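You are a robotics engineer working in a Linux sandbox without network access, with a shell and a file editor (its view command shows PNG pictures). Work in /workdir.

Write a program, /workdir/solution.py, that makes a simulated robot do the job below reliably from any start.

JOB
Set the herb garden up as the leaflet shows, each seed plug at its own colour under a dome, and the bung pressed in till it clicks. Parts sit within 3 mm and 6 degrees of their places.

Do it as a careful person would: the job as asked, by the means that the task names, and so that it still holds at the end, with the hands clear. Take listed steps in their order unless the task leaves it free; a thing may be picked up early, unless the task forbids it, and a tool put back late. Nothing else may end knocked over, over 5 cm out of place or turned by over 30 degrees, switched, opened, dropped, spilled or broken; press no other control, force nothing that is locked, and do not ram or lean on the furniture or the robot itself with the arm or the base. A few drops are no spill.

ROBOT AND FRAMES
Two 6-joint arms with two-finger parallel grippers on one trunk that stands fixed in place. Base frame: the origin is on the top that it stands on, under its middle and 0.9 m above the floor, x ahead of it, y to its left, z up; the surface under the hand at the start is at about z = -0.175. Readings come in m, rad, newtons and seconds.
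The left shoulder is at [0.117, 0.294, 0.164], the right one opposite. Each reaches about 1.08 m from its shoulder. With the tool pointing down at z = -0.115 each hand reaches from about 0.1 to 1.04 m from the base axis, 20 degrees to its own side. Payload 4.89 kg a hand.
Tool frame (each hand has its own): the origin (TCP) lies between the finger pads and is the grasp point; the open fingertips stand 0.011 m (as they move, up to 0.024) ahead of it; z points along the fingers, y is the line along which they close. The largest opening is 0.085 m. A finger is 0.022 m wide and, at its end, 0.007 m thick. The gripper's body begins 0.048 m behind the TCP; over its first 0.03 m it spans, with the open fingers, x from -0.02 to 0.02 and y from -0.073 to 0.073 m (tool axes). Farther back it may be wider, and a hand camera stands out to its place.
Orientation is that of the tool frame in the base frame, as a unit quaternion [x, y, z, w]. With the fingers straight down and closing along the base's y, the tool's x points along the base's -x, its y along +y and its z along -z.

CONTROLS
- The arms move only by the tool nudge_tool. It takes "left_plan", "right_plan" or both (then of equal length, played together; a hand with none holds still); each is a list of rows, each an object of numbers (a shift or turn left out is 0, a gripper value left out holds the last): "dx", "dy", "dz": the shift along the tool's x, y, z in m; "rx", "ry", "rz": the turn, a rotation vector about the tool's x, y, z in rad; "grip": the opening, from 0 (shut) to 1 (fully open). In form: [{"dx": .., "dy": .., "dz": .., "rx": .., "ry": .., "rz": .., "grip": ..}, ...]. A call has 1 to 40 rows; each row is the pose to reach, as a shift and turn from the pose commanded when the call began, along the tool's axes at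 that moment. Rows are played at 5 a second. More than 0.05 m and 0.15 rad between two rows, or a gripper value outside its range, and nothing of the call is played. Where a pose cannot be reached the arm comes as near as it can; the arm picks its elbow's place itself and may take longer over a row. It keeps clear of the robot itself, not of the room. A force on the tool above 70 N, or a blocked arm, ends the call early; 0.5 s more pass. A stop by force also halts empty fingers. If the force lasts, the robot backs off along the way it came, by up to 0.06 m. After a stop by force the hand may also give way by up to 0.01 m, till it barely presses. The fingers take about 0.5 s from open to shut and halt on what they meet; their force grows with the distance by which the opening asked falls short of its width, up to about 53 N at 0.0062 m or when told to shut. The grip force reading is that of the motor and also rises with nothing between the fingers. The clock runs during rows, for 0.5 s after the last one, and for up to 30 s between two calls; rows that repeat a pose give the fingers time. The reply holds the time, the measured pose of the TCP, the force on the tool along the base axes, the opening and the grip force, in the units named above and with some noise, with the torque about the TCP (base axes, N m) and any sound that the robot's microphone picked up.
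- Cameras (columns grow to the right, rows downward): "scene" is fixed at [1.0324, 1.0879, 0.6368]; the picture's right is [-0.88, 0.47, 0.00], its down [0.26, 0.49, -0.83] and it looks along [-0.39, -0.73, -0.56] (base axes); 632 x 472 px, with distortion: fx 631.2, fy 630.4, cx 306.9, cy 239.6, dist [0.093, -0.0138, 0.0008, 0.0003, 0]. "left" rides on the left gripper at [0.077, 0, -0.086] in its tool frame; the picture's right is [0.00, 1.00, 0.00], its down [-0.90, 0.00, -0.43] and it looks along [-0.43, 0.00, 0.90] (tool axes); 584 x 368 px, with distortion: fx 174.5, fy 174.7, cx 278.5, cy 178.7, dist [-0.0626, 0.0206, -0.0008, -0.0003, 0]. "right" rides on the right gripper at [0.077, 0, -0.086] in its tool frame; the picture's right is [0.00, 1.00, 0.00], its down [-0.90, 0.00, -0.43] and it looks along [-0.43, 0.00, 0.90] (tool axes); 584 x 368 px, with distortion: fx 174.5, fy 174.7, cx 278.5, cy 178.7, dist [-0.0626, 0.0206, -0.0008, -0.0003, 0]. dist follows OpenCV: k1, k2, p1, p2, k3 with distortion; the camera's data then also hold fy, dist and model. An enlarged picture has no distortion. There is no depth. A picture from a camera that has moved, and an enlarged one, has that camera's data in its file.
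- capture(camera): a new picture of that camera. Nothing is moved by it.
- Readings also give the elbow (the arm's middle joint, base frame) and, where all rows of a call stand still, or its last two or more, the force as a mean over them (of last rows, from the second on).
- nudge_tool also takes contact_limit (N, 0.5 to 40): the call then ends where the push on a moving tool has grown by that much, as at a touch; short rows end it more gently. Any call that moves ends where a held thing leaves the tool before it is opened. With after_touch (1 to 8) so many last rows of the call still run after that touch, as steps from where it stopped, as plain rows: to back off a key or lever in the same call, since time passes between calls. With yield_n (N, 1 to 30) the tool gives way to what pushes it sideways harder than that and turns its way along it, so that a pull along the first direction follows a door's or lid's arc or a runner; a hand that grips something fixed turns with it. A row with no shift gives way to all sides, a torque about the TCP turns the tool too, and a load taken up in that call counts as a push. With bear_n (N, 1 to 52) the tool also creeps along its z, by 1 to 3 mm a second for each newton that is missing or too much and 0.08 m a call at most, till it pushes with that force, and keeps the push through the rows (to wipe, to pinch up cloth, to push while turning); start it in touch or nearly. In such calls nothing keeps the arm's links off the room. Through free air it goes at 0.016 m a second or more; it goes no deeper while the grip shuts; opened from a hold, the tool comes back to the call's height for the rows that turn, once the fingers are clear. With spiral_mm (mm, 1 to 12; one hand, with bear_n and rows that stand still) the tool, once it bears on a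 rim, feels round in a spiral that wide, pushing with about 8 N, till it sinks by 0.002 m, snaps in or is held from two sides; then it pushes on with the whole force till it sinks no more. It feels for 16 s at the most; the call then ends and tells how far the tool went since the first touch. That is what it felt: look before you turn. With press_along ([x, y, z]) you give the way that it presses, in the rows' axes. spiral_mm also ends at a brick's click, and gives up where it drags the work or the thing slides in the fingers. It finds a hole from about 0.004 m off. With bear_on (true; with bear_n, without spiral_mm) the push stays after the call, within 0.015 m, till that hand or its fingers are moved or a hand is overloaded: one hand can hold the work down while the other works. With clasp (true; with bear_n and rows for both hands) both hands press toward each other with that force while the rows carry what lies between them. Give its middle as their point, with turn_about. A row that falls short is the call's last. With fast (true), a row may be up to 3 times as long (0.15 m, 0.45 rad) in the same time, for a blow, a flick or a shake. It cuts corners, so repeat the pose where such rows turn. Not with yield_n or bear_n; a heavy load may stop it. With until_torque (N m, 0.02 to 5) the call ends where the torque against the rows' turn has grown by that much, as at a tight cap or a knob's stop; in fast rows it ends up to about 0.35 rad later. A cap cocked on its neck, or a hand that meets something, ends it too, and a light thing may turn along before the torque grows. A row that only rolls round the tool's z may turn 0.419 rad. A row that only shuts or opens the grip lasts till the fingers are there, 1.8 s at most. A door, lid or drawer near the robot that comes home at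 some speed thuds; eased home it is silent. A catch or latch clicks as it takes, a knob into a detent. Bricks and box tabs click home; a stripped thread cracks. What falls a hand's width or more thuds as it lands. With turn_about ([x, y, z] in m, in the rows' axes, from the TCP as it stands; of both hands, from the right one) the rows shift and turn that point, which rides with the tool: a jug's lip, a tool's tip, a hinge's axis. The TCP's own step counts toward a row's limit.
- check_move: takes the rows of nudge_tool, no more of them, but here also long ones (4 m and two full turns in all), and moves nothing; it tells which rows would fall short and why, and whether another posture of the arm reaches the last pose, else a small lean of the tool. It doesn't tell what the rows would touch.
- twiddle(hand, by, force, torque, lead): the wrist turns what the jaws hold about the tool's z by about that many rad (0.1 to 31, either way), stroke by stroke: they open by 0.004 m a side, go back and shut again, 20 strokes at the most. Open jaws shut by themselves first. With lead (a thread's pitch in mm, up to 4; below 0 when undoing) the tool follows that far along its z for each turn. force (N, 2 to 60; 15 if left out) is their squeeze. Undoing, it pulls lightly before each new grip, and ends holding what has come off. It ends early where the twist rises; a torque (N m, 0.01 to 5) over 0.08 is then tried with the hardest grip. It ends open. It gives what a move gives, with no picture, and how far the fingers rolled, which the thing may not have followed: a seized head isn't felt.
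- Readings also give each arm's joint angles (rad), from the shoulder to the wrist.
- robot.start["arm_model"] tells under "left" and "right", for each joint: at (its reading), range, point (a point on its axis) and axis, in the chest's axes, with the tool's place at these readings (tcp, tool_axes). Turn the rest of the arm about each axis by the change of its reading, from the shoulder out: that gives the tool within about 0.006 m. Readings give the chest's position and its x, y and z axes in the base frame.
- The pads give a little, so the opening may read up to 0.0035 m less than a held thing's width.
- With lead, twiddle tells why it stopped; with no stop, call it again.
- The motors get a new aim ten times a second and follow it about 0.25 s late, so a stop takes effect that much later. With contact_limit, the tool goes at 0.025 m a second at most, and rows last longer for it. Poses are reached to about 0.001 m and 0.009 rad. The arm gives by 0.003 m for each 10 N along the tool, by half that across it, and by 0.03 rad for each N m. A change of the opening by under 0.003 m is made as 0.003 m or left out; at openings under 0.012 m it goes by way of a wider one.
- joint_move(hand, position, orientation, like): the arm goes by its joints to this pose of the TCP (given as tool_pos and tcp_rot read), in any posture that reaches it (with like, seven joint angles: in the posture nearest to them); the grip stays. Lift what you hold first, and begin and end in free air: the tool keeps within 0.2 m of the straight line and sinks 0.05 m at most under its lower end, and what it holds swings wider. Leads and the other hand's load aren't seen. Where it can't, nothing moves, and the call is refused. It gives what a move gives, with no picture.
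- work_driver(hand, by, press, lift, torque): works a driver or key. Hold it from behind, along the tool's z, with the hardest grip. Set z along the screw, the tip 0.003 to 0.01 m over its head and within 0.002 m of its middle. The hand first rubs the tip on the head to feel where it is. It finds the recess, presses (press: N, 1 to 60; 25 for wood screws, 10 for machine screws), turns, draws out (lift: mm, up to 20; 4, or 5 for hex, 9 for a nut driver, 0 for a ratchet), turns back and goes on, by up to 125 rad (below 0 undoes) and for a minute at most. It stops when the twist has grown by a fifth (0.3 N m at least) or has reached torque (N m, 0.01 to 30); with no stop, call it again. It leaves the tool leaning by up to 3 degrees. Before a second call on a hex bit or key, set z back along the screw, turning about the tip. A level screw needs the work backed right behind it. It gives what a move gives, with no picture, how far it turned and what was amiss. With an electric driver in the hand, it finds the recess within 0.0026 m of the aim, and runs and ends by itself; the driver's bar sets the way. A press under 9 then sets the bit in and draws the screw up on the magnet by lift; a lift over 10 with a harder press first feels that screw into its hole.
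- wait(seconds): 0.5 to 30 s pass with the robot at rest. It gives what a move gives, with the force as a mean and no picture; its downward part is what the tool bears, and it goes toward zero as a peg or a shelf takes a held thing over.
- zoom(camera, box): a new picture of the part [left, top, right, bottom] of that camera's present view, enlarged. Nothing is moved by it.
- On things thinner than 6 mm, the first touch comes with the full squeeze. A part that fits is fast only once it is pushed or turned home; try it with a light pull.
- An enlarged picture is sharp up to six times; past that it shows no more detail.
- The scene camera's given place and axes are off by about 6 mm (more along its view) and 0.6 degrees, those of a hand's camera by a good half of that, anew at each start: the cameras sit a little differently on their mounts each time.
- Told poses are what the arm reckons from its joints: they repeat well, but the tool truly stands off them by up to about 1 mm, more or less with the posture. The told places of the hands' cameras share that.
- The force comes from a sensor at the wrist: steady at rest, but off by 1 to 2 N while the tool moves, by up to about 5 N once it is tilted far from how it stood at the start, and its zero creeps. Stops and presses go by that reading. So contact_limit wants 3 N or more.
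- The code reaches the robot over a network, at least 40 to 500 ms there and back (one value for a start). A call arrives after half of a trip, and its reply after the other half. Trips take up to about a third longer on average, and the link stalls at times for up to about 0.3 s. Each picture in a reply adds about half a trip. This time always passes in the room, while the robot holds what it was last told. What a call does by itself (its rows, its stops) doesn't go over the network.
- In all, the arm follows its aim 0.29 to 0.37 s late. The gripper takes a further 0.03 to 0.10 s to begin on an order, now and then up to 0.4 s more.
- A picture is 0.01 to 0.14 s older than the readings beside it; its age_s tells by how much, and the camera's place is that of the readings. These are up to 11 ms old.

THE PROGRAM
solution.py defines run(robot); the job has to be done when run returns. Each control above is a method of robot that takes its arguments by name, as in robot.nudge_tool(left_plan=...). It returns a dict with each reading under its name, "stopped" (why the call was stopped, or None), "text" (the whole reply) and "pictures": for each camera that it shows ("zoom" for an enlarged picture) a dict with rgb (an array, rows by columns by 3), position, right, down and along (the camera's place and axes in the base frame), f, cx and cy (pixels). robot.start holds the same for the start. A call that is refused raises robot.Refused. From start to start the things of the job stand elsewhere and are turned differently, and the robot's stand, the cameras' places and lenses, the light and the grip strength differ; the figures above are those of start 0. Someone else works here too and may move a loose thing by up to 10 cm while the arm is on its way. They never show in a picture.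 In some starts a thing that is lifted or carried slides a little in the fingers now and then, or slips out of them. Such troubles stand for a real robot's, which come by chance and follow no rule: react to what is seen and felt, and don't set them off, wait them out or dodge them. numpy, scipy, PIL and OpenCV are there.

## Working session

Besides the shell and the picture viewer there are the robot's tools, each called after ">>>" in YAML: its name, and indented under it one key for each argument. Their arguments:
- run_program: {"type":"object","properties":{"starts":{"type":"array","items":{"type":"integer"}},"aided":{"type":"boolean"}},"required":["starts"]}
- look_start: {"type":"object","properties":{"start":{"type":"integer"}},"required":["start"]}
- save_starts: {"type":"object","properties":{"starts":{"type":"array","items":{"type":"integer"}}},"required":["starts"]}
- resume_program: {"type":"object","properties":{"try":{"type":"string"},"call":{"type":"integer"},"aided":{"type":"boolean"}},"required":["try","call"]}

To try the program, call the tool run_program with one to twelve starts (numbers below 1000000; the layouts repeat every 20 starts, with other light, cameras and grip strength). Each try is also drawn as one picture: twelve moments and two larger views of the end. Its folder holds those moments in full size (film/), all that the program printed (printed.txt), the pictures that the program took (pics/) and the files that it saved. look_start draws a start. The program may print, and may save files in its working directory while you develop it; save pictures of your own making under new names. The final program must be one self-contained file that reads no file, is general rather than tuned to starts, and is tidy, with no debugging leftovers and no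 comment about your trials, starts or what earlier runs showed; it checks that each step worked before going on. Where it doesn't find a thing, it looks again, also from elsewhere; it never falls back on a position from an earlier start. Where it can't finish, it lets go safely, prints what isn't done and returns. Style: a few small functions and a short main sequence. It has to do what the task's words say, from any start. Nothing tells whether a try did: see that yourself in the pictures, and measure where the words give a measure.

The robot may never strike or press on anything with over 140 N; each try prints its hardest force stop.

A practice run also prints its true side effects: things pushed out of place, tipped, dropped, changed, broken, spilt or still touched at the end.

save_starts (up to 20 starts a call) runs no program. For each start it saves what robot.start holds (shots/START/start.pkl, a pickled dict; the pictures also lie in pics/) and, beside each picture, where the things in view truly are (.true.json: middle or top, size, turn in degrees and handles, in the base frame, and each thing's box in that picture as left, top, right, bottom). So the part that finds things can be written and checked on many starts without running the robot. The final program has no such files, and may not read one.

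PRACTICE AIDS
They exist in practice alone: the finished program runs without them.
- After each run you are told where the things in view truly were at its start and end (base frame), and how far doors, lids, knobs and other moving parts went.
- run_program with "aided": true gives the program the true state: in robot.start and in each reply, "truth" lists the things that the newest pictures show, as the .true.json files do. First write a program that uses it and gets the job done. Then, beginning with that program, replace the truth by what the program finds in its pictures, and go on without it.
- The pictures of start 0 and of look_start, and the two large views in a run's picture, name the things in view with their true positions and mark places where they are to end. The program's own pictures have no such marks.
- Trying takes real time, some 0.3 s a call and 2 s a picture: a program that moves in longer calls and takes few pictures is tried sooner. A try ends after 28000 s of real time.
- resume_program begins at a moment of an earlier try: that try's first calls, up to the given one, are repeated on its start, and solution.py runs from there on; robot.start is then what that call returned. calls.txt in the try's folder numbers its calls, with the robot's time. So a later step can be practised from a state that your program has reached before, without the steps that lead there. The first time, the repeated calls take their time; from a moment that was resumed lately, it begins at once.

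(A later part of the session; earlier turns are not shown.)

```bash
cd /workdir; sed -n '/== pump/,$p' runs/010_start4/dev.txt | grep -v 'loose' | cut -c1-210 | head -60
```

```text
== pump (-60, 0, 12) cpu 63 call 40
  plan cost 0.31 right (617.9 -140.2 -170.5) y0 t0.0 tool [620.2 -137.9 -126.5] y45 l10 of 1 
  fit inspect pump [14] (620.9 -140.9 -172.2) y0 t0.0 s0.79 moved [3.1 -0.7 -1.7] [0.0 0.0 0.0] 
  #47 t153 right contact_limit=4 [623.0 -139.3 -128.4] F [-0.2 0.0 0.9] open 40.9 0.0  
  #48 t154 right  [622.9 -139.2 -128.4] F [-0.6 -0.1 1.0] open 32.0 27.8  
  fit measure pump [15] (632.1 87.5 -127.5) y-17 t0.8 s0.62 moved [0.2 0.5 0.5] [0.4 -0.4 -0.0] 
  #54 t168 right contact_limit=5 [634.7 87.2 -120.0] F [0.1 0.2 0.9] open 32.0 27.7 touch 
  eased pump True off [0.6 -0.3 -0.1]
  #55 t170 right  [634.6 87.2 -120.0] F [0.2 0.0 0.3] open 40.9 0.1  
  fit sits_right pump [16] (631.3 86.7 -162.9) y-17 t0.7 s0.74 moved [-0.4 0.1 0.2] [0.2 0.7 0.0] 
  fit sits_right pump [16] (631.7 86.5 -163.1) y-17 t0.0 s0.73 moved [0.4 -0.2 0.0] [0.0 0.0 -0.0] 
  sits pump True in tank (-60.1 0.2 12.0) y180 t0.0
  fit regard tank [17] (574.0 104.0 -175.1) y163 t0.0 s0.60 moved [0.1 0.0 0.0] [0.0 0.0 -0.0] 
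  fit regard tank [17] (573.9 104.0 -175.1) y163 t0.0 s0.60 moved [-0.0 0.0 0.0] [0.0 0.0 -0.0] 
== deck (0, 0, 62) cpu 65 call 60
  plan cost 0.13 right (416.5 -239.9 -172.6) y90 t0.0 tool [445.5 -240.1 -139.0] y-0 l0 of 1 
  fit inspect deck [18] (418.9 -240.4 -171.3) y90 t0.0 s0.53 moved [2.3 -0.5 1.3] [0.0 0.0 0.0] 
  #68 t198 right contact_limit=4 [447.9 -240.3 -137.6] F [-0.4 -0.5 0.5] open 20.8 0.2  
  #69 t199 right  [448.0 -240.4 -137.5] F [-0.6 0.2 0.6] open 11.9 56.2  
  fit measure deck [19] (573.4 105.8 -83.0) y162 t4.1 s0.16 moved [0.1 1.6 -3.0] [-3.8 0.0 -0.4] 
  #76 t215 right contact_limit=5 [582.4 131.7 -73.2] F [0.8 0.0 0.5] open 11.9 56.6 touch 
  #77 t221 right bear_n=10 spiral_mm=3 [582.7 131.3 -78.4] F [0.1 -0.3 0.3] open 11.9 56.5 it sank and bears again, or is held from two sides !! {'the right tool went since the first touch': [0.0004, -0.0004, -
  eased deck True off [0.1 -0.5 0.9]
  #78 t223 right  [582.7 131.3 -78.4] F [0.4 0.1 0.1] open 21.1 0.1  
  fit sits_right deck [20] (573.8 103.3 -113.1) y163 t0.1 s0.08 moved [-0.1 -0.6 0.0] [-0.1 -0.0 0.1] 
  sits deck False in tank (-0.1 0.6 62.0) y0 t0.1
  fit seek deck [21, 22] (504.7 97.9 -177.3) y112 t8.8 s0.04 moved [-6.1 0.6 -9.5] [-8.1 3.4 0.5] 
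  fit seek deck [21, 22] (554.2 187.7 -165.4) y20 t13.8 s0.04 moved [-1.6 3.4 2.5] [5.2 12.8 3.0] 
  fit seek deck [21, 22] (661.8 136.2 -157.8) y-110 t1.4 s0.05 moved [-2.0 -3.1 10.0] [1.3 -0.4 1.9] 
  fit seek deck [21, 22] (526.2 54.4 -174.1) y-69 t5.3 s0.04 moved [-5.6 -0.9 -6.3] [-0.9 5.2 -2.5] 
  fit seek deck [21, 22] (551.2 166.4 -131.3) y159 t9.4 s0.12 moved [4.3 -5.9 36.5] [-0.5 9.4 -0.6] 
  fit seek deck [21, 22] (497.5 186.9 -192.0) y-149 t7.1 s0.06 moved [-13.4 5.6 -24.1] [-7.1 0.5 1.0] 
  fit seek deck [21, 22] (458.3 76.7 -179.6) y-108 t7.0 s0.08 moved [-7.5 6.4 -11.7] [-6.3 -3.1 0.1] 
  fit seek deck [21, 22] (461.7 154.7 -168.5) y21 t9.9 s0.08 moved [-7.1 -2.6 -0.6] [9.9 0.5 -1.3] 
  fit seek deck [21, 22] (546.7 51.6 -169.8) y67 t2.8 s0.09 moved [-0.1 -0.7 -1.9] [-1.1 2.5 0.4] 
  fit seek deck [21, 22] (608.8 120.4 -169.4) y26 t3.6 s0.06 moved [-1.1 2.1 -1.6] [-3.5 1.0 0.2] 
  fit seek deck [21, 22] (582.9 172.8 -175.5) y160 t6.9 s0.06 moved [0.0 0.5 -7.6] [-5.4 4.3 1.2] 
  fit seek deck [21, 22] (530.2 149.0 -169.4) y-68 t3.1 s0.04 moved [-1.6 6.6 -1.6] [2.6 1.8 2.1] 
  fit seek deck [21, 22] (649.4 19.8 -158.2) y69 t0.7 s0.06 moved [-2.4 0.5 9.6] [0.4 0.6 1.9] 
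  fit seek deck [21, 22] (610.8 97.8 -178.7) y167 t10.4 s0.10 moved [4.0 0.5 -10.8] [-5.7 8.7 -0.9] 
  fit seek deck [21, 22] (513.5 61.8 -174.9) y-98 t5.4 s0.04 moved [-0.3 -2.5 -7.0] [4.4 -3.2 1.1] 
  fit seek deck [21, 22] (567.4 125.3 -180.2) y-19 t8.8 s0.06 moved [2.6 -5.0 -12.4] [7.7 -4.3 3.1] 
  SEEK deck [573.8 103.3 -100.3] [21, 22] False 
  fit seek deck [47, 48] (656.4 131.5 -163.9) y-108 t8.5 s0.02 moved [-1.6 2.5 4.0] [8.2 -2.4 0.4] 
  fit seek deck [47, 48] (557.0 111.5 -186.0) y26 t4.3 s0.09 moved [-8.0 0.5 -18.1] [0.2 4.3 0.4] 
  fit seek deck [47, 48] (562.7 98.2 -167.9) y164 t11.3 s0.04 moved [0.7 11.2 -0.1] [10.8 -3.2 1.4] 
  fit seek deck [47, 48] (529.2 150.8 -157.1) y121 t10.6 s0.06 moved [9.2 -5.2 10.7] [-10.5 1.2 -0.1] 
  fit seek deck [47, 48] (653.5 85.4 -162.6) y57 t4.5 s0.06 moved [4.5 -4.6 5.3] [4.5 -0.1 -0.2] 
  fit seek deck [47, 48] (606.5 155.4 -166.0) y173 t0.6 s0.04 moved [-0.5 11.4 1.8] [-0.1 -0.6 3.8] 
  fit seek deck [47, 48] (565.3 70.9 -170.5) y-38 t1.9 s0.09 moved [0.3 -1.1 -2.6] [-0.7 1.8 0.3] 
  fit seek deck [47, 48] (529.9 152.9 -165.1) y119 t4.3 s0.04 moved [-2.1 2.9 2.8] [-4.1 1.1 1.0] 
  fit seek deck [47, 48] (602.4 86.2 -169.7) y169 t2.3 s0.07 moved [4.4 2.2 -1.8] [-2.2 0.9 0.2] 
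  fit seek deck [47, 48] (602.6 67.5 -174.5) y-39 t1.4 s0.03 moved [1.6 -4.5 -6.7] [-1.0 1.0 -0.9] 
  fit seek deck [47, 48] (603.3 111.2 -172.0) y28 t8.0 s0.04 moved [2.3 3.2 -4.2] [6.5 4.7 -1.0] 
  fit seek deck [47, 48] (696.4 127.6 -178.1) y-110 t10.0 s0.06 moved [8.4 -1.4 -10.2] [7.8 -6.3 -1.1] 
  fit seek deck [47, 48] (622.5 75.0 -181.3) y-23 t10.4 s0.08 moved [0.5 -3.0 -13.4] [-8.2 -6.4 -0.7] 
  fit seek deck [47, 48] (570.5 162.5 -169.5) y111 t2.3 s0.04 moved [2.5 3.5 -1.7] [-1.9 -1.3 -0.6] 
  fit seek deck [47, 48] (708.4 128.8 -173.6) y-120 t7.5 s0.04 moved [5.4 2.8 -5.7] [7.1 -2.5 -1.7] 
  fit seek deck [47, 48] (589.0 33.1 -180.8) y20 t2.0 s0.07 moved [12.0 -17.9 -12.9] [-1.8 0.9 -1.8] 
  SEEK deck [610.0 150.0 -175.1] [47, 48] False 
```

```bash
cd /workdir; for s in 3 5; do grep -E 'loose (dome|lamp|post|bung)' runs/010_start$s/dev.txt; grep -E 'eased|SEEK|!!|left the tool|colours' runs/010_start$s/dev.txt | cut -c1-150;  sed -n '/== dome/,$p' runs/010_start$s/dev.txt | cut -c1-200 | head -12; done
```

```text
  loose dome (548.3 386.3 -171.2) y0 t0.0 0.5
  loose dome (475.9 259.5 -170.9) y0 t0.0 0.53
  loose dome (403.5 450.2 -170.3) y0 t0.0 0.6
  loose bung (739.0 -337.2 -174.0) y0 t0.0 0.55
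  loose post (254.7 337.8 -171.6) y84 t0.0 0.27
  loose post (564.5 -140.7 -170.8) y-2 t0.0 0.38
  loose lamp (503.8 -274.0 -171.0) y88 t0.0 0.32
  eased pump True off [0.7 -0.3 -0.3]
  eased deck True off [0.1 0.6 0.1]
  colours ('green', 'yellow', 'red', 'purple', 'blue')
  eased cup True off [0.2 0.4 -0.6]
  eased cup True off [-0.2 -0.3 -1.0]
  eased cup True off [0.2 -0.3 -2.8]
  eased cup True off [0.4 -0.6 -1.4]
  eased cup True off [0.6 -0.3 -0.9]
  eased green True off [0.6 -0.3 -1.5]
  eased yellow True off [0.2 0.2 -0.2]
  eased red True off [-0.2 0.7 -1.4]
  eased purple True off [0.6 -0.4 -1.3]
  eased blue True off [0.5 -0.3 -1.4]
    scores = self.evidence(trials[:, ::2], normals[::2], colours[::2])[0].sum(1)
== dome (0, 0, 33) cpu 117 call 313
  plan cost 2.67 left (564.5 81.5 -171.7) y0 t0.0 tool [564.5 84.6 -142.9] y-90 l-10 of 1 
  fit inspect dome [64] (563.0 93.0 -172.3) y0 t0.0 s0.00 moved [-1.5 11.4 -0.5] [0.0 0.0 0.0] 
  fit seek dome [66, 67] (572.4 26.4 -137.6) y-70 t171.4 s0.00 moved [0.0 0.0 0.0] [0.0 0.0 -0.0] 
  fit seek dome [66, 67] (572.1 26.5 -137.8) y180 t168.9 s0.00 moved [0.0 0.0 0.0] [0.0 -0.0 0.0] 
  fit seek dome [66, 67] (572.4 27.0 -137.9) y-123 t166.7 s0.00 moved [0.0 0.0 0.0] [-0.0 0.0 -0.0] 
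  fit seek dome [66, 67] (468.5 19.6 -138.2) y-97 t162.4 s0.00 moved [0.0 0.0 0.0] [-0.0 0.0 0.0] 
  fit seek dome [66, 67] (467.9 19.9 -138.0) y-177 t165.8 s0.00 moved [0.0 0.0 0.0] [0.0 0.0 0.0] 
  fit seek dome [66, 67] (675.5 35.7 -139.2) y-128 t153.4 s0.00 moved [0.0 0.0 0.0] [0.0 -0.0 -0.0] 
  fit seek dome [66, 67] (674.3 35.7 -137.6) y-44 t172.1 s0.00 moved [0.0 0.0 0.0] [-0.0 0.0 0.0] 
  fit seek dome [66, 67] (524.1 -32.7 -137.6) y-122 t173.2 s0.00 moved [0.0 0.0 0.0] [0.0 0.0 0.0] 
  fit seek dome [66, 67] (571.3 27.4 -104.6) y-128 t174.3 s0.86 moved [1.0 0.4 -36.9] [-4.4 -0.1 -0.0] 
  loose dome (404.2 401.2 -174.5) y0 t0.0 0.46
  loose dome (625.9 402.6 -172.5) y0 t0.0 0.49
  loose dome (478.0 209.2 -173.0) y0 t0.0 0.51
  loose dome (625.7 208.8 -173.2) y0 t0.0 0.54
  loose bung (739.3 -349.8 -175.8) y0 t0.0 0.44
  loose post (554.0 -212.6 -172.3) y88 t0.0 0.47
  loose lamp (504.3 -351.6 -174.5) y91 t0.0 0.26
  eased pump True off [0.3 0.1 -0.5]
  #81 t213 right bear_n=10 spiral_mm=3 [578.1 -92.4 -79.4] F [-0.1 0.2 1.0] open 12.0 31.3 it sank and bears again, or is held from two sides !! {'the
  eased deck True off [-1.7 0.2 -0.4]
  colours ('green', 'yellow', 'red', 'purple', 'blue')
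  eased cup True off [0.1 -0.4 -0.8]
  eased cup True off [0.6 -0.1 -1.1]
  eased cup True off [-0.1 0.3 0.4]
  eased cup True off [0.1 -0.2 -0.4]
  eased cup True off [0.3 -0.2 -1.3]
  eased green True off [0.3 -0.4 -1.5]
  eased yellow True off [0.1 -0.2 -0.5]
  eased red True off [-0.1 0.2 -2.2]
  eased purple True off [0.1 0.1 0.6]
  eased blue True off [0.6 0.0 -1.5]
== dome (0, 0, 33) cpu 111 call 305
  plan cost 4.41 right (699.1 -50.5 -174.7) y0 t0.0 tool [705.1 -48.9 -144.8] y15 l20 of 3 
  fit inspect dome [61] (699.1 -50.5 -174.7) y0 t0.0 s0.00 moved [0.0 0.0 0.0] [0.0 0.0 0.0] 
```

```bash
cd /workdir && wc -l src/*.py dev.py && cat src/a_kit.py
```

```text
  223 src/a_kit.py
  286 src/b_sight.py
  162 src/c_arm.py
  223 src/d_job.py
  349 src/e_main.py
   73 dev.py
 1316 total
"""Sets up the herb garden: pump, deck, net cups, seed plugs, domes, bung, post and lamp.

Every part is found by fitting its outline to pictures of the hand cameras. It is measured
again in the fingers, eased into its place by touch and then checked by sight.
Lengths are in metres, except in the tables of shapes, which are in millimetres.
"""
from dataclasses import dataclass
from itertools import permutations, product

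import cv2
import numpy as np
from scipy.ndimage import maximum_filter
from scipy.spatial.transform import Rotation

MM = 0.001
PI = np.pi
UP = np.array([0., 0, 1])


class Stuck(Exception):
    """The job cannot go on."""


class Slipped(Exception):
    """A part has left the fingers; the arguments are the places where it may have fallen."""


# ---------------------------------------------------------------- frames

def frame(place=(0, 0, 0), turn=(0, 0, 0)):
    """The 4x4 frame with this origin and this rotation vector."""
    result = np.eye(4)
    result[:3, :3] = cv2.Rodrigues(np.array(turn, float))[0]
    result[:3, 3] = place
    return result


def spin(yaw):
    return frame(turn=(0, 0, yaw))


def raised(pose, height):
    return frame((0, 0, height)) @ pose


def carry(pose, points):
    return np.asarray(points) @ pose[:3, :3].T + pose[:3, 3]


def turn_of(pose):
    return Rotation.from_matrix(pose[:3, :3]).as_rotvec()


def gap(pose, other):
    return np.linalg.norm(pose[:3, 3] - other[:3, 3])


def wrap(angle):
    return (angle + PI) % (2 * PI) - PI


inverse = np.linalg.inv


# ---------------------------------------------------------------- the kit

# hue, its tolerance (degrees), least and most saturation, least and most brightness
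COLOURS = {
    'sage': (142, 28, .13, .5, .15, 1), 'cream': (70, 60, 0, .3, .45, 1),
    'black': (0, 360, 0, .6, 0, .2), 'dark': (0, 360, 0, .8, 0, .55),
    'teal': (184, 16, .25, 1, .4, 1), 'orange': (30, 11, .55, 1, .62, 1),
    'green': (112, 20, .28, 1, .35, 1), 'yellow': (52, 12, .42, 1, .55, 1),
    'red': (2, 12, .58, 1, .45, 1), 'purple': (272, 24, .28, 1, .3, 1),
    'blue': (219, 11, .45, 1, .4, 1), 'pale': (0, 360, 0, .3, .3, 1),
    'any': (0, 360, 0, 1, 0, 1),
}
SEEDS = ('green', 'yellow', 'red', 'purple', 'blue')


def block(colour, width, depth, z0, z1, x=0, y=0, corner=0, wall=0):
    """An upright prism: a rectangle grown by a radius that may change from z0 to z1."""
    return [x, y, width / 2 - corner, depth / 2 - corner, corner, corner, z0, z1, wall], colour


def cone(colour, r0, r1, z0, z1, x=0, y=0, wall=0):
    return [x, y, 0, 0, r0, r1, z0, z1, wall], colour


def outline(x, y, half_x, half_y, radius, z):
    """Points with tangents round a rounded rectangle."""
    rows = []
    for k, (out, half) in enumerate([(half_x, half_y), (half_y, half_x)] * 2):
        normal, along = np.exp(.5j * PI * k), np.exp(.5j * PI * (k + 1))
        count = int(np.clip(half / (5 * MM), 4, 14))
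        for s in np.linspace(-half, half, count + 2)[1:-1] if half else ():
            rows.append((normal * (out + radius) + along * s, along))
        count = 4 if half_x or radius < 6 * MM else 8
        for a in np.exp(.5j * PI * (np.arange(count) + .5) / count) if radius > 0 else ():
            rows.append((normal * (out + radius * a) + along * half, along * a))
    return np.array([[x + p.real, y + p.imag, z, t.real, t.imag, 0] for p, t in rows])


def line(start, end):
    start, end = np.array(start), np.array(end)
    length = np.linalg.norm(end - start)
    steps = np.linspace(0, 1, int(np.clip(length / (3 * MM), 3, 16)) + 2)[1:-1, None]
    return np.hstack([start + steps * (end - start), 0 * steps + (end - start) / length])


class Shape:
    """A part as a list of prisms. Flat ones are marks and holes."""

    def __init__(self, *pieces, turns=0, lean=0):
        self.prisms = np.array([piece[0] for piece in pieces], float) * MM
        self.colours = [list(COLOURS).index(piece[1]) for piece in pieces]
        self.solids = self.prisms[self.prisms[:, 7] > self.prisms[:, 6]]
        self.turns = turns      # ways round in which it looks the same; 0 for a round part
        self.stance = frame(turn=(lean, 0, 0))
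        self.rims = np.vstack([self.tinted(rim, k) for k, p in enumerate(self.prisms) for rim in self.edges_of(*p)])
        self.rims = self.rims[np.unique(self.rims[:, :3].round(5), axis=0, return_index=True)[1]]
        self.crown = np.array([carry(spin(k), (.7 * self.prisms[-1, 5], 0, self.prisms[-1, 7])) for k in range(6)])
        self.radius = np.hypot(*self.rims[:, :2].T).max()
        self.middle = (self.rims[:, :3].min(0) + self.rims[:, :3].max(0)) / 2

    @staticmethod
    def edges_of(x, y, half_x, half_y, r0, r1, z0, z1, _):
        yield outline(x, y, half_x, half_y, r0, z0)
        yield outline(x, y, half_x, half_y, r1, z1)
        for a, b in product((x - half_x, x + half_x), (y - half_y, y + half_y)) if z1 > z0 and not r0 else ():
            yield line((a, b, z0), (a, b, z1))

    def tinted(self, edge, prism):
        return np.c_[edge, np.full(len(edge), self.colours[prism])]

    def edges(self, eye):
        """Rows of point, tangent and colour: the rims, and the flanks of round pieces as the eye sees them."""
        rows = [self.rims]
        for k, (x, y, half_x, _, r0, r1, z0, z1, _) in enumerate(self.prisms):
            if half_x or z1 - z0 < 5 * MM:
                continue
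            sight = complex(eye[0] - x, eye[1] - y)
            cosine = (r0 + (r1 - r0) * (eye[2] - z0) / (z1 - z0)) / max(abs(sight), 1e-6)
            for side in (-1, 1) if abs(cosine) < 1 else ():
                u = sight / abs(sight) * np.exp(1j * side * np.arccos(cosine))
                rows.append(self.tinted(line((x + r0 * u.real, y + r0 * u.imag, z0),
                                             (x + r1 * u.real, y + r1 * u.imag, z1)), k))
        return np.vstack(rows)

    def distance(self, points):
        """From each point to the solid; below zero inside it."""
        x, y, half_x, half_y, r0, r1, z0, z1, wall = self.solids.T
        px, py, pz = (points[..., k, None] for k in range(3))
        dx, dy = abs(px - x) - half_x, abs(py - y) - half_y
        side = np.hypot(np.maximum(dx, 0), np.maximum(dy, 0)) + np.minimum(np.maximum(dx, dy), 0)
        side -= r0 + (r1 - r0) * np.clip((pz - z0) / (z1 - z0), 0, 1)
        side = np.where(wall > 0, abs(side + wall / 2) - wall / 2, side)
        end = np.maximum(z0 - pz, pz - z1)
        return (np.hypot(np.maximum(side, 0), np.maximum(end, 0)) + np.minimum(np.maximum(side, end), 0)).min(-1)


HOLES = [(-92, 24), (0, 24), (92, 24), (-46, -26), (46, -26)]
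MARKS = [(x, 54 * np.sign(y)) for x, y in HOLES]
BUNG_HOLE, CRADLE, SOCKET = (100, -38), (-60, 0), (0, 83)

SHAPES = {
    'tank': Shape(block('sage', 252, 132, 0, 70, wall=2), block('sage', 241.6, 121.6, 67, 67),
                  block('sage', 234, 114, 62, 62), block('sage', 34, 34, 0, 70, *SOCKET, wall=7.15),
                  block('sage', 19.3, 19.3, 70, 70, *SOCKET), block('cream', 42, 42, 13, 22, *CRADLE, wall=2),
                  block('cream', 33.4, 33.4, 20.6, 20.6, *CRADLE), turns=1),
    'deck': Shape(block('cream', 240, 120, 0, 6), block('cream', 11, 33, 6, 25.5, 0, -29),
                  cone('cream', 7.7, 7.7, 6, 6, *BUNG_HOLE), *[cone('cream', 16.5, 16.5, 6, 6, *h) for h in HOLES],
                  *[block('cream', 30, 7, 6, 6, *m) for m in MARKS], turns=1),
    'lamp': Shape(block('sage', 30, 30, 0, 26), block('sage', 21.5, 69, 0, 26, 0, -49.5),
                  block('sage', 170, 55, 0, 9, 0, -72, corner=20.5), turns=1),
    'post': Shape(block('any', 16, 16, 0, 142.7), block('pale', 11.8, 11.8, 145.5, 145.5), turns=4),
    'leaflet': Shape(block('pale', 420, 300, -1, 0, 0, 156), turns=1, lean=1.035),
    'pump': Shape(cone('dark', 16, 16, 0, 32), cone('dark', 16, 13, 32, 36), cone('teal', 4, 4, 36, 43)),
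    'cup': Shape(cone('dark', 12.5, 15.5, 0, 31), cone('dark', 22.3, 22.3, 32, 33), cone('dark', 18.7, 18.7, 33, 38.6),
                 cone('dark', 18.7, 16.9, 38.6, 42), cone('black', 14.5, 14.5, 42, 42)),
    'dome': Shape(cone('pale', 22.2, 22.2, 0, 20), cone('pale', 22.2, 15.8, 20, 34), cone('pale', 11.7, 11.7, 34, 34)),
    'bung': Shape(cone('orange', 7.3, 7.3, 0, 7), cone('orange', 11, 11, 7, 19.5), cone('orange', 11, 9, 19.5, 22)),
    **{seed: Shape(cone('dark', 9.8, 12.4, 0, 35.3), cone(seed, 8.6, 8.6, 35.3, 52.8)) for seed in SEEDS},
}


@dataclass(eq=False)
class Thing:
    kind: str
    pose: np.ndarray
    score: float = 0

    @property
    def shape(self):
        return SHAPES[self.kind]

    @property
    def middle(self):
        return carry(self.pose, self.shape.middle)

    @property
    def tilt(self):
        return np.arccos(np.clip(self.pose[2, 2], -1, 1))

    def points(self):
        return carry(self.pose, self.shape.rims[:, :3])

    def distance(self, points):
        return self.shape.distance(carry(inverse(self.pose), points))

    def hides(self, points, sight, spread):
        """Which of the rising lines of sight from these points pass through the thing or close by it."""
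        heights = self.points()[:, 2]
        enter, leave = (np.clip((z - points[:, 2:]) / np.maximum(sight[:, 2:], .05), MM, .3)
                        for z in (heights.min(), heights.max()))
        steps = enter + (leave - enter) * np.linspace(0, 1, 24) ** 2
        return (self.distance(points[:, None] + sight[:, None] * steps[..., None]) < spread * steps - .15 * MM).any(1)

    def overlaps(self, other):
        """Whether this thing's axis runs into the other."""
        axis = carry(self.pose, np.linspace(.1, .9, 7)[:, None] * UP * self.shape.rims[:, 2].max())
        return other.distance(axis).min() < 2 * MM
```

```bash
cd /workdir && cat src/b_sight.py
```

```text
# ---------------------------------------------------------------- sight

def finger_reach(opening):
    """How far the fingertips stand ahead of the TCP."""
    return np.interp(opening / MM, (0, 13, 26, 43, 60, 85), (24.1, 24.6, 23.9, 22.4, 19.3, 11.1)) * MM


def grain(image, floor):
    """Per pixel, the doubled direction of the edge's normal as a complex number; its size is near 1 on a clear edge."""
    x, y = cv2.Sobel(image, -1, 1, 0, scale=1 / 8), cv2.Sobel(image, -1, 0, 1, scale=1 / 8)
    xx, yy, xy = (cv2.GaussianBlur(cv2.transform(a * b, np.ones((1, 3))), (0, 0), .9) for a, b in ((x, x), (y, y), (x, y)))
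    return (xx - yy + 2j * xy) / (xx + yy + floor)


class View:
    """A picture of a hand camera. The correction to its told frame is shared by all its pictures."""

    def __init__(self, picture, tool, opening, correction):
        self.told = np.eye(4)
        self.told[:3] = np.transpose([picture[key] for key in ('right', 'down', 'along', 'position')])
        self.correction = correction
        self.focus = np.array([picture['f'], picture.get('fy', picture['f'])])
        self.centre = np.array([picture['cx'], picture['cy']])
        self.bend = picture.get('dist', np.zeros(5))
        rgb = np.asarray(picture['rgb'], np.float32) / 255
        self.size = np.array(rgb.shape[1::-1])
        self.image = cv2.GaussianBlur(np.sqrt(rgb) * 255, (0, 0), .8)
        self.hsv = cv2.cvtColor(cv2.GaussianBlur(rgb, (0, 0), .8), cv2.COLOR_RGB2HSV)
        self.clear = self.past_fingers(inverse(tool) @ self.told, opening)
        hue, saturation, value = self.hsv.transpose(2, 0, 1)
        self.masks = np.dstack([(abs((hue - h + 180) % 360 - 180) <= spread) & (s0 <= saturation) & (saturation <= s1)
                                & (v0 <= value) & (value <= v1 + .01) for h, spread, s0, s1, v0, v1 in COLOURS.values()])
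        self.near = cv2.dilate(self.masks.astype(np.uint8), np.ones((5, 5), np.uint8))
        self.grain = grain(self.image, 4)

    def past_fingers(self, mount, opening):
        """The pixels whose line of sight passes the gripper."""
        u, v = np.meshgrid(*map(np.arange, self.size))
        rays = np.dstack([(np.dstack([u, v]) - self.centre) / self.focus, np.ones(u.shape)]) @ mount[:3, :3].T
        length = (mount[0, 3] - 15 * MM) / np.maximum(-rays[..., 0], 1e-6)
        y, z = 1.4 * length * rays[..., 1], mount[2, 3] + length * rays[..., 2]
        return (z > finger_reach(opening) + 3 * MM) | ((abs(y) < opening / 2) & (z > -30 * MM))

    @property
    def pose(self):
        return self.told @ frame(self.correction[:3], self.correction[3:])

    def project(self, points):
        local = carry(inverse(self.pose), points)
        flat = local[..., :2] / np.maximum(local[..., 2:], MM)
        if self.bend[0]:
            k1, k2, p1, p2, _ = self.bend
            square = (flat ** 2).sum(-1, keepdims=True)
            flat = flat * (1 + k1 * square + k2 * square ** 2 + 2 * (flat @ (p2, p1))[..., None]) + square * (p2, p1)
        return flat * self.focus + self.centre

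    def read(self, pixels, *layer):
        """The index of these pixels and whether each shows the room."""
        inside = np.clip(pixels, 2, self.size - 3)
        u, v = np.moveaxis(np.rint(inside).astype(int), -1, 0)
        return (v, u), self.clear[v, u] & (inside == pixels).all(-1)

    def sample(self, layers, points):
        index, seen = self.read(self.project(points))
        return layers[index], seen

    def pixel(self, point):
        """The size of a pixel at this point."""
        return max(carry(inverse(self.pose), point)[2], .05) / self.focus[0]

    def facing(self, thing, others=()):
        """Points, tangents and colours of the edges that face the camera."""
        eye = self.pose[:3, 3]
        rows = thing.shape.edges(carry(inverse(thing.pose), eye))
        points = carry(thing.pose, rows[:, :3])
        sight = (eye - points) / np.linalg.norm(eye - points, axis=1, keepdims=True)
        free = ~np.any([other.hides(points, sight, .03 * (other is not thing)) for other in (thing, *others)], axis=0)
        return points[free], rows[free, 3:6] @ thing.pose[:3, :3].T, rows[free, 6].astype(int)

    def edges(self, thing, others=()):
        """The same, with the normals in the picture in place of the tangents."""
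        points, tangents, colours = self.facing(thing, others)
        along = self.project(points + 1e-4 * tangents) - self.project(points)
        return points, np.exp(1j * np.arctan2(along[:, 0], -along[:, 1])), colours

    def evidence(self, pixels, normals, colours):
        """How clearly each pixel shows an edge of that direction and colour, and whether it is in view."""
        index, seen = self.read(pixels)
        return (self.grain[index] / normals ** 2).real * self.near[(*index, colours)] * seen, seen

    def match(self, thing, width, others):
        """Shifts the thing's edges as a whole onto the picture's, then pairs each point with an edge near it."""
        points, normals, colours = self.edges(thing, others)
        pixels = self.project(points)
        width = np.clip(width / self.pixel(thing.pose[:3, 3]), 1.5, 60)
        if width > 3 and len(points):
            spokes = pixels - pixels.mean(0)
            spokes /= np.linalg.norm(spokes, axis=1).max()
            moves = np.array(list(product(*[np.linspace(-1, 1, 2 * min(int(width / 1.5), n) + 1) for n in (12, 12, 3)])))
            trials = pixels + width * (moves[:, None, :2] + .6 * moves[:, None, 2:] * spokes)
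            scores = self.evidence(trials[:, ::2], normals[::2], colours[::2])[0].sum(1)
            pixels, width = trials[np.argmax(scores * (1 - .1 * (moves ** 2).sum(1)))], max(3, width / 3)
        seen = self.read(pixels)[1]
        points, pixels, normals = points[seen], pixels[seen], normals[seen]
        steps = np.arange(-np.ceil(width) - 1, np.ceil(width) + 1.1, .5)
        probes = (pixels @ (1, 1j))[:, None] + normals[:, None] * (steps[:, None] + (-1.5j, 0, 1.5j)).ravel()
        if not len(points):
            return points, pixels, pixels, np.zeros(0)
        profile = cv2.remap(self.image, np.float32(probes.real), np.float32(probes.imag), cv2.INTER_LINEAR,
                            borderMode=cv2.BORDER_REPLICATE).reshape(len(points), -1, 3, 3).mean(2)
        slope, steps = np.linalg.norm(profile[:, 2:] - profile[:, :-2], axis=2), steps[1:-1]
        best = np.clip(np.argmax(slope * np.exp(-.7 * (steps / width) ** 2), axis=1), 1, len(steps) - 2)
        before, peak, after = (slope[np.arange(len(points)), best + k] for k in (-1, 0, 1))
        offset = steps[best] + .5 * np.clip(.5 * (before - after) / np.minimum(before - 2 * peak + after, -1e-6), -1, 1)
        normals = np.c_[normals.real, normals.imag]
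        weights = peak ** 2 / (peak ** 2 + 25) * (peak >= np.maximum(before, after))
        return carry(inverse(thing.pose), points), pixels + offset[:, None] * normals, normals, weights


def judge(thing, views, others=(), doubt=.15):
    """How well the pictures show the thing, from 0 to 1. The doubt counts against one that is mostly out of view."""
    total = np.zeros(2)
    for view in views:
        points, normals, colours = view.edges(thing, others)
        total += np.sum(view.evidence(view.project(points), normals, colours), axis=1) / max(len(points), 1)
    return total[0] / (total[1] + doubt * len(views))


def crowned(shape, views, places):
    """For a round part that stands at these places, the share of the pictures that show the colour of its top."""
    if shape.turns:
        return 1
    shown, seen = np.swapaxes([view.sample(view.near[..., shape.colours[-1]], places[..., None, :] + shape.crown)
                               for view in views], 0, 1)
    return np.minimum(2 * (shown * seen).mean(-1), 1).sum(0) / np.maximum(seen.any(-1).sum(0), 1)


def fit(thing, views, widths, freedom, axes=np.eye(4), others=(), camera=None):
    """Moves the thing onto its edges. Freedom is the likely error of its shift and turn along the axes.
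    A camera's correction, if given, is fitted along with it."""
    first, pivot = thing.pose, axes.copy()
    pivot[:3, 3] = first[:3, 3] if axes[:3, 3].max() == 0 else axes[:3, 3]
    scale = np.r_[freedom[:5], freedom[5] * bool(thing.shape.turns or abs(first[2, 2]) < .9), [] if camera is None else [4 * MM, 4 * MM, 8 * MM, .008, .008, .008]]
    state = np.r_[np.zeros(6), [] if camera is None else camera / scale[6:]]

    def misfit(state):
        change = state * scale
        thing.pose = pivot @ frame(change[:3], change[3:6]) @ inverse(pivot) @ first
        if camera is not None:
            camera[:] = change[6:]
        return np.concatenate([((view.project(carry(thing.pose, points)) - pixels) * normals).sum(1)
                               for view, (points, pixels, normals, _) in zip(views, pairs)])

    for width in widths:
        pairs = [view.match(thing, width * MM, others) for view in views]
        strength = np.concatenate([pair[3] for pair in pairs])
        slack = np.concatenate([np.full(len(pair[3]), max(.6, .15 * width * MM / view.pixel(first[:3, 3])))
                                for view, pair in zip(views, pairs)])
        slopes = np.transpose([misfit(state + step) - misfit(state) for step in 1e-3 * np.eye(len(state))]) / 1e-3
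        for _ in range(5):
            error = misfit(state)
            weighted = slopes.T * strength / (slack ** 2 + error ** 2) / 4
            state = state - np.linalg.solve(weighted @ slopes + np.eye(len(state)), weighted @ error + state)
        misfit(state)
    thing.score = judge(thing, views, others)
    return thing


def ground(centre, reach, step, height):
    """A square grid of points at one height."""
    x, y = np.meshgrid(*[np.arange(c - reach, c + reach + step / 2, step) for c in centre[:2]])
    return np.dstack([x, y, np.full(x.shape, height)])


def around(centre, reach):
    """The corners of a level square."""
    return ground(centre, reach, 2 * reach, centre[2]).reshape(-1, 3)


def table_height(views, guess):
    """The height at which the pictures agree best."""
    def agreement(height):
        grid = ground(np.mean([view.pose[:3, 3] for view in views], axis=0), .55, 5 * MM, height)
        total = count = 0
        for view in views:
            colour, seen = view.sample(cv2.GaussianBlur(view.image, (0, 0), 1), grid)
            detail = colour - cv2.GaussianBlur(colour, (0, 0), 2)
            total = total + detail / (np.linalg.norm(detail, axis=2, keepdims=True) + 2) * seen[..., None]
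            count = count + (np.linalg.norm(detail, axis=2) / (np.linalg.norm(detail, axis=2) + 2) * seen) ** 2
        return ((total ** 2).sum() - count.sum()) / count.sum()
    return max(guess + np.arange(-.2, .2, 5 * MM), key=agreement)


def edge_map(views, grid, colour):
    """The grain of the level plane through the grid, beside one colour, as a mean over the pictures."""
    total, count = 0, .3 * np.sqrt(len(views))
    for view in views:
        pixels = np.float32(view.project(grid))
        seen = view.read(pixels)[1]
        if seen.any():
            stretch = np.median(np.linalg.norm(np.gradient(pixels, axis=0), axis=2)[seen])
            image = cv2.GaussianBlur(view.image, (0, 0), stretch / 2)
            near = cv2.blur(np.float32(view.near[..., colour]), (int(2 * stretch) | 1,) * 2)
            total = total + grain(cv2.remap(image, pixels, None, cv2.INTER_LINEAR, borderMode=cv2.BORDER_REPLICATE), 12) \
                * (cv2.remap(near, pixels, None, cv2.INTER_NEAREST) > .1) * seen
            count = count + seen
    return np.complex64(total / count * np.ones(grid.shape[:2]))


def correlate(field, offsets, tangents):
    """For each cell of an edge map, the support for edges at these offsets from it."""
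    cells, along = np.rint(offsets[:, :2]).astype(int), tangents[:, :2] @ (1, 1j)
    half = abs(cells).max(initial=0)
    kernel = np.zeros((2 * half + 1,) * 2, np.complex64)
    np.add.at(kernel, (cells[:, 1] + half, cells[:, 0] + half), -np.exp(2j * np.angle(along)))
    return sum(cv2.filter2D(part(field).copy(), -1, part(kernel).copy(), borderType=cv2.BORDER_CONSTANT)
               for part in (np.real, np.imag))


STANDING = np.array([20 * MM, 20 * MM, 4 * MM, 0, 0, .2])
FALLEN = np.array([20 * MM, 20 * MM, 20 * MM, .3, .3, .3])
SEATED = np.array([4 * MM, 4 * MM, 0, 0, 0, .02])
IN_HAND = np.array([2 * MM, .5 * MM, 4 * MM, .01, .08, .01])


def find(kind, views, level, count, centre=(.45, 0), reach=.8):
    """Candidates for things of one kind that stand on the level, the likeliest first."""
    shape = SHAPES[kind]
    step = np.clip(shape.radius / 24, 2 * MM, 9 * MM)
    model = Thing(kind, shape.stance)
    points, tangents = model.points(), shape.rims[:, 3:6] @ shape.stance[:3, :3].T
    heights = np.round(points[:, 2] / (2 * step)) * 2 * step
    usable = (abs(tangents[:, 2]) < .1) & (model.distance(points + 2 * MM * UP) > .5 * MM)
    yaws = np.arange(0, 2 * PI / shape.turns, 1.3 * step / shape.radius) if shape.turns else [0]
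    grid = ground(centre, reach, step, level)
    scores = np.zeros((len(yaws), *grid.shape[:2]), np.float32)
    for height, colour in set(zip(heights[usable], shape.rims[usable, 6])):
        group = usable & (heights == height) & (shape.rims[:, 6] == colour)
        field = edge_map(views, grid + (0, 0, points[group, 2].mean()), int(colour))
        for score, yaw in zip(scores, yaws):
            score += correlate(field, carry(spin(yaw), points[group]) / step, carry(spin(yaw), tangents[group]))
    scores *= crowned(shape, views, grid) / usable.sum()
    peaks = np.argwhere((scores == maximum_filter(scores, (len(yaws) // 8 + 1, 7, 7), mode='wrap')) & (scores > .1))
    found = [Thing(kind, frame(grid[row, column], (0, 0, yaws[turn])) @ shape.stance)
             for turn, row, column in peaks[np.argsort(-scores[tuple(peaks.T)])[:count]]]
    for thing in found:
        fit(thing, views, max(shape.radius / MM, 20) / np.array([6, 12, 24, 48, 80]), STANDING)
        thing.score *= crowned(shape, views, thing.pose[:3, 3])
    return sorted(found, key=lambda thing: -thing.score)



def tumbles(kind, step):
    """The ways in which a part may lie after a fall."""
    shape = SHAPES[kind]
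    angle = 2.5 * step / np.linalg.norm(shape.rims[:, :3] - shape.middle, axis=1).max()
    for tilt in {'post': (PI / 2, 1.3, 1), 'deck': (0,), 'lamp': (0,)}.get(kind, np.linspace(0, PI, int(PI / angle) + 1)):
        count = int(2 * PI / angle * (1 if shape.turns else np.sin(tilt))) + 1
        for yaw in np.arange(count) * 2 * PI / count:
            yield spin(yaw) @ frame(turn=(0, tilt, 0)) @ frame(-shape.middle)


def find_fallen(kind, view, centre, reach, count):
    """Rough candidates for a part that lies in any way with its middle at about the centre's height."""
    step, eye = (3 if SHAPES[kind].turns else 1.7) * MM, view.pose[:3, 3]
    grid = ground(centre, reach, step, centre[2])
    fields = {colour: edge_map([view], grid, colour) for colour in set(SHAPES[kind].colours)}

    def flat(points):
        return (eye + (points - eye) * (centre[2] - eye[2]) / (points[:, 2:] - eye[2]) - centre) / step

    turns, scores = list(tumbles(kind, step)), []
    for turn in turns:
        points, tangents, colours = view.facing(Thing(kind, frame(centre) @ turn))
        offsets, tangents = flat(points), flat(points + 1e-4 * tangents) - flat(points)
        scores.append(np.mean([correlate(fields[c], offsets[colours == c], tangents[colours == c]) / (sum(colours == c) + 10)
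                               for c in fields], axis=0))
    best, found = np.max(scores, axis=0), []
    peaks = np.argwhere((best == maximum_filter(best, 5)) & (best > .1))
    for row, column in peaks[np.argsort(-best[tuple(peaks.T)])[:count]]:
        rays = [(point - eye) / np.linalg.norm(point - eye) for point in (centre, grid[row, column])]
        turn = turns[np.argmax([score[row, column] for score in scores])]
        swing = np.cross(*rays) * (not SHAPES[kind].turns)
        found.append(Thing(kind, frame(grid[row, column], swing) @ turn, best[row, column]))
    return found
```

```bash
cd /workdir && cat src/c_arm.py
```

```text
# ---------------------------------------------------------------- arms

DOWN = np.diag([-1., 1, -1, 1])
WIDEST = .0852


def pointing(place, yaw, lean=0):
    """A tool frame that points down, leant about the line along which the fingers close."""
    return frame(place, (0, 0, yaw)) @ frame(turn=(0, lean, 0)) @ DOWN


def heading(pose):
    return np.arctan2(-pose[0, 1], pose[1, 1])


def lean_of(pose):
    return np.arctan2(pose[2, 0], -pose[2, 2])


def between(start, end, step, angle=.13):
    """Poses along the straight way from start (left out) to end."""
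    change = inverse(start) @ end
    turn = turn_of(change)
    count = int(max(np.linalg.norm(change[:3, 3]) / step, np.linalg.norm(turn) / angle)) + 1
    return [start @ frame(change[:3, 3] * k / count, turn * k / count) for k in range(1, count + 1)]


def gripper_balls(opening):
    """Balls (x, y, z, radius) that cover the gripper and its camera, in the tool frame."""
    half, tip = opening / MM / 2, finger_reach(opening) / MM
    finger = [(half, tip), (half + 7, tip), (half + 13, tip - 7), (half + 13, tip - 18), (half + 13, tip - 29),
              (half + 13, tip - 40), (half + 22, tip - 43), (half + 31, tip - 47)]
    balls = [(x, side * y, z, 0) for x in (-11, 0, 11) for side in (-1, 1) for y, z in finger]
    balls += [(0, side * y, z, 20) for side in (-1, 1) for y, z in ((half + 14, tip - 62), (50, -70), (50, -92))]
    balls += [(0, 0, -70, 22), (0, 0, -115, 42), (-40, 0, -110, 28), (55, 0, -108, 30), (82, 0, -104, 32)]
    return np.array(balls) * MM


class Arm:
    """One arm. Both share the dictionary of newest readings."""

    def __init__(self, robot, name, readings):
        self.robot, self.name, self.readings = robot, name, readings
        self.side = 1 if name == 'left' else -1
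        self.base = np.add(robot.start['chest position'], robot.start['arm_model'][name]['point'][0])
        self.correction = np.zeros(6)
        self.lens = View(robot.start['pictures'][name], self.pose, self.opening, np.zeros(6))
        self.mount = inverse(self.pose) @ self.lens.told
        self.rests = []                 # poses out of the other arm's way, each with its balls
        self.held = self.hold = None    # the thing in the fingers and its frame in the tool's
        self.grasp = None

    @property
    def pose(self):
        result = frame(self.readings[self.name + '_tool_pos'])
        result[:3, :3] = Rotation.from_quat(self.readings[self.name + '_tcp_rot']).as_matrix()
        return result

    @property
    def opening(self):
        return self.readings[self.name + '_opening']

    def balls(self, tool, opening):
        """Balls that cover the arm with the tool at this pose, and the wrist's roll; None out of reach."""
        wrist = tool[:3, 3] - .242 * tool[:3, 2]
        span = wrist - self.base
        if np.hypot(*span[:2]) < .25:
            return None
        swing = np.arctan2(span[1], span[0]) + self.side * np.arcsin(.1333 / np.hypot(*span[:2]))
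        out = np.array([np.cos(swing), np.sin(swing), 0])
        inward = self.side * np.cross(out, UP)
        link = self.side * np.cross(inward, tool[:3, 2])
        link /= np.linalg.norm(link)
        knuckle = wrist - .1 * link
        reach = complex((knuckle - self.base) @ out, knuckle[2] - self.base[2])
        roll = np.arctan2(link @ tool[:3, 1], -link @ tool[:3, 0])
        if not .2 < abs(reach) < .8 or abs(roll) > 2.9:
            return None
        rise = np.angle(reach) + np.arccos((abs(reach) ** 2 + .425 ** 2 - .392 ** 2) / (2 * .425 * abs(reach)))
        elbow = self.base + .425 * (np.cos(rise) * out + np.sin(rise) * UP)
        limbs = [(wrist, tool[:3, 3] - .15 * tool[:3, 2], .05), (knuckle + .015 * inward, wrist, .058),
                 (knuckle - .15 * inward, knuckle, .058), (elbow, knuckle - .127 * inward, .058),
                 (self.base + .138 * inward, elbow + .138 * inward, .072), (self.base, self.base + .16 * inward, .08)]
        hand = gripper_balls(opening)
        return np.vstack([np.c_[carry(tool, hand[:, :3]), hand[:, 3]]]
                         + [np.c_[np.linspace(a, b, 6), np.full(6, r)] for a, b, r in limbs]), roll

    def sweep(self, start, end):
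        """Poses along an arc round the arm's base, with the wrist rolling within its range."""
        def polar(pose):
            place = complex(*(pose[:2, 3] - self.base[:2]))
            swing = np.angle(place) + self.side * np.arcsin(min(.1333 / abs(place), 1))
            return np.r_[np.angle(place), abs(place), pose[2, 3], swing + wrap(heading(pose) - swing),
                         turn_of(spin(-heading(pose)) @ pose @ DOWN)]
        a, b = polar(start), polar(end)
        change = abs(b - a)
        count = int(max((change[0] * max(a[1], b[1]) + change[1] + change[2]) / .04, change[3:].sum() / .135)) + 1
        return [frame((self.base[0] + r * np.cos(az), self.base[1] + r * np.sin(az), z), (0, 0, yaw))
                @ frame(turn=tilt) @ DOWN for az, r, z, yaw, *tilt in np.linspace(a, b, count + 1)[1:]]

    def nudge(self, rows, **options):
        before = self.pose
        reply = self.robot.nudge_tool(**{self.name + '_plan': rows}, **options)
        self.readings.update(reply)
        if self.held and not self.grasp.is_made(self.opening):
            middle, self.held = self.hold[:3] @ (*self.held.shape.middle, 1), None
            raise Slipped(carry(self.pose, middle), carry(before, middle))
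        return reply

    def follow(self, poses, opening=None, **options):
        """Plays the poses and tells whether it got through them."""
        size = 38 if options else 20
        for first in range(0, len(poses), size):
            part = between(self.pose, poses[first], .045, .145) + poses[first + 1:first + size]
            changes = [inverse(self.pose) @ pose for pose in part]
            rows = [dict(zip(('dx', 'dy', 'dz', 'rx', 'ry', 'rz'), np.r_[c[:3, 3], turn_of(c)].tolist())) for c in changes]
            if opening is not None:
                rows[0]['grip'] = float(np.clip(opening / WIDEST, 0, 1))
            if self.nudge(rows, **options)['stopped'] or gap(self.pose, part[-1]) > 15 * MM:
                return False
        return True

    def move(self, goal, opening=None):
        return self.follow(between(self.pose, goal, .03) + [goal] * 2, opening)

    def settle(self, goal):
        """Moves to the goal and takes out what is left of the error."""
        for _ in range(3):
            if not self.move(goal) or (gap(self.pose, goal) < .3 * MM
                                       and np.linalg.norm(turn_of(inverse(goal) @ self.pose)) < .004):
                break

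    def feel(self, goal, force, step=2 * MM):
        """Goes slowly to the goal and tells whether it met something on the way."""
        return not self.follow(between(self.pose, goal, step), contact_limit=force)

    def grip(self, opening):
        self.nudge([{'grip': float(np.clip(opening / WIDEST, 0, 1))}] * 2)

    def bear(self, force, rows=12, **options):
        """Presses straight down and returns what was told of it."""
        return self.nudge([{}] * rows, bear_n=force, press_along=(-self.pose[2, :3]).tolist(), **options)['text']

    def look(self, points=None):
        """A picture of the hand's camera, enlarged round the points if any are given."""
        if points is None:
            picture = self.robot.capture(camera=self.name)['pictures'][self.name]
        else:
            self.lens.told = self.pose @ self.mount
            size, pixels = self.lens.size, np.clip(self.lens.project(points), 0, self.lens.size)
            half = size * np.clip(((np.ptp(pixels, axis=0) + 12) / size).max(), 1 / 6, 1) / 2
            middle = np.clip((pixels.min(0) + pixels.max(0)) / 2, half, size - half)
            box = np.rint(np.r_[middle - half, middle + half]).astype(int).tolist()
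            picture = self.robot.zoom(camera=self.name, box=box)['pictures']['zoom']
        return View(picture, self.pose, self.opening, self.correction)

    def viewpoint(self, target, distance, yaw, lean=0):
        """The tool pose from which the camera sees the target clear of the fingers."""
        tool = pointing((0, 0, 0), yaw, lean)
        return frame(target - carry(tool @ self.mount, distance * np.array([0, -.34, .94]))) @ tool
```

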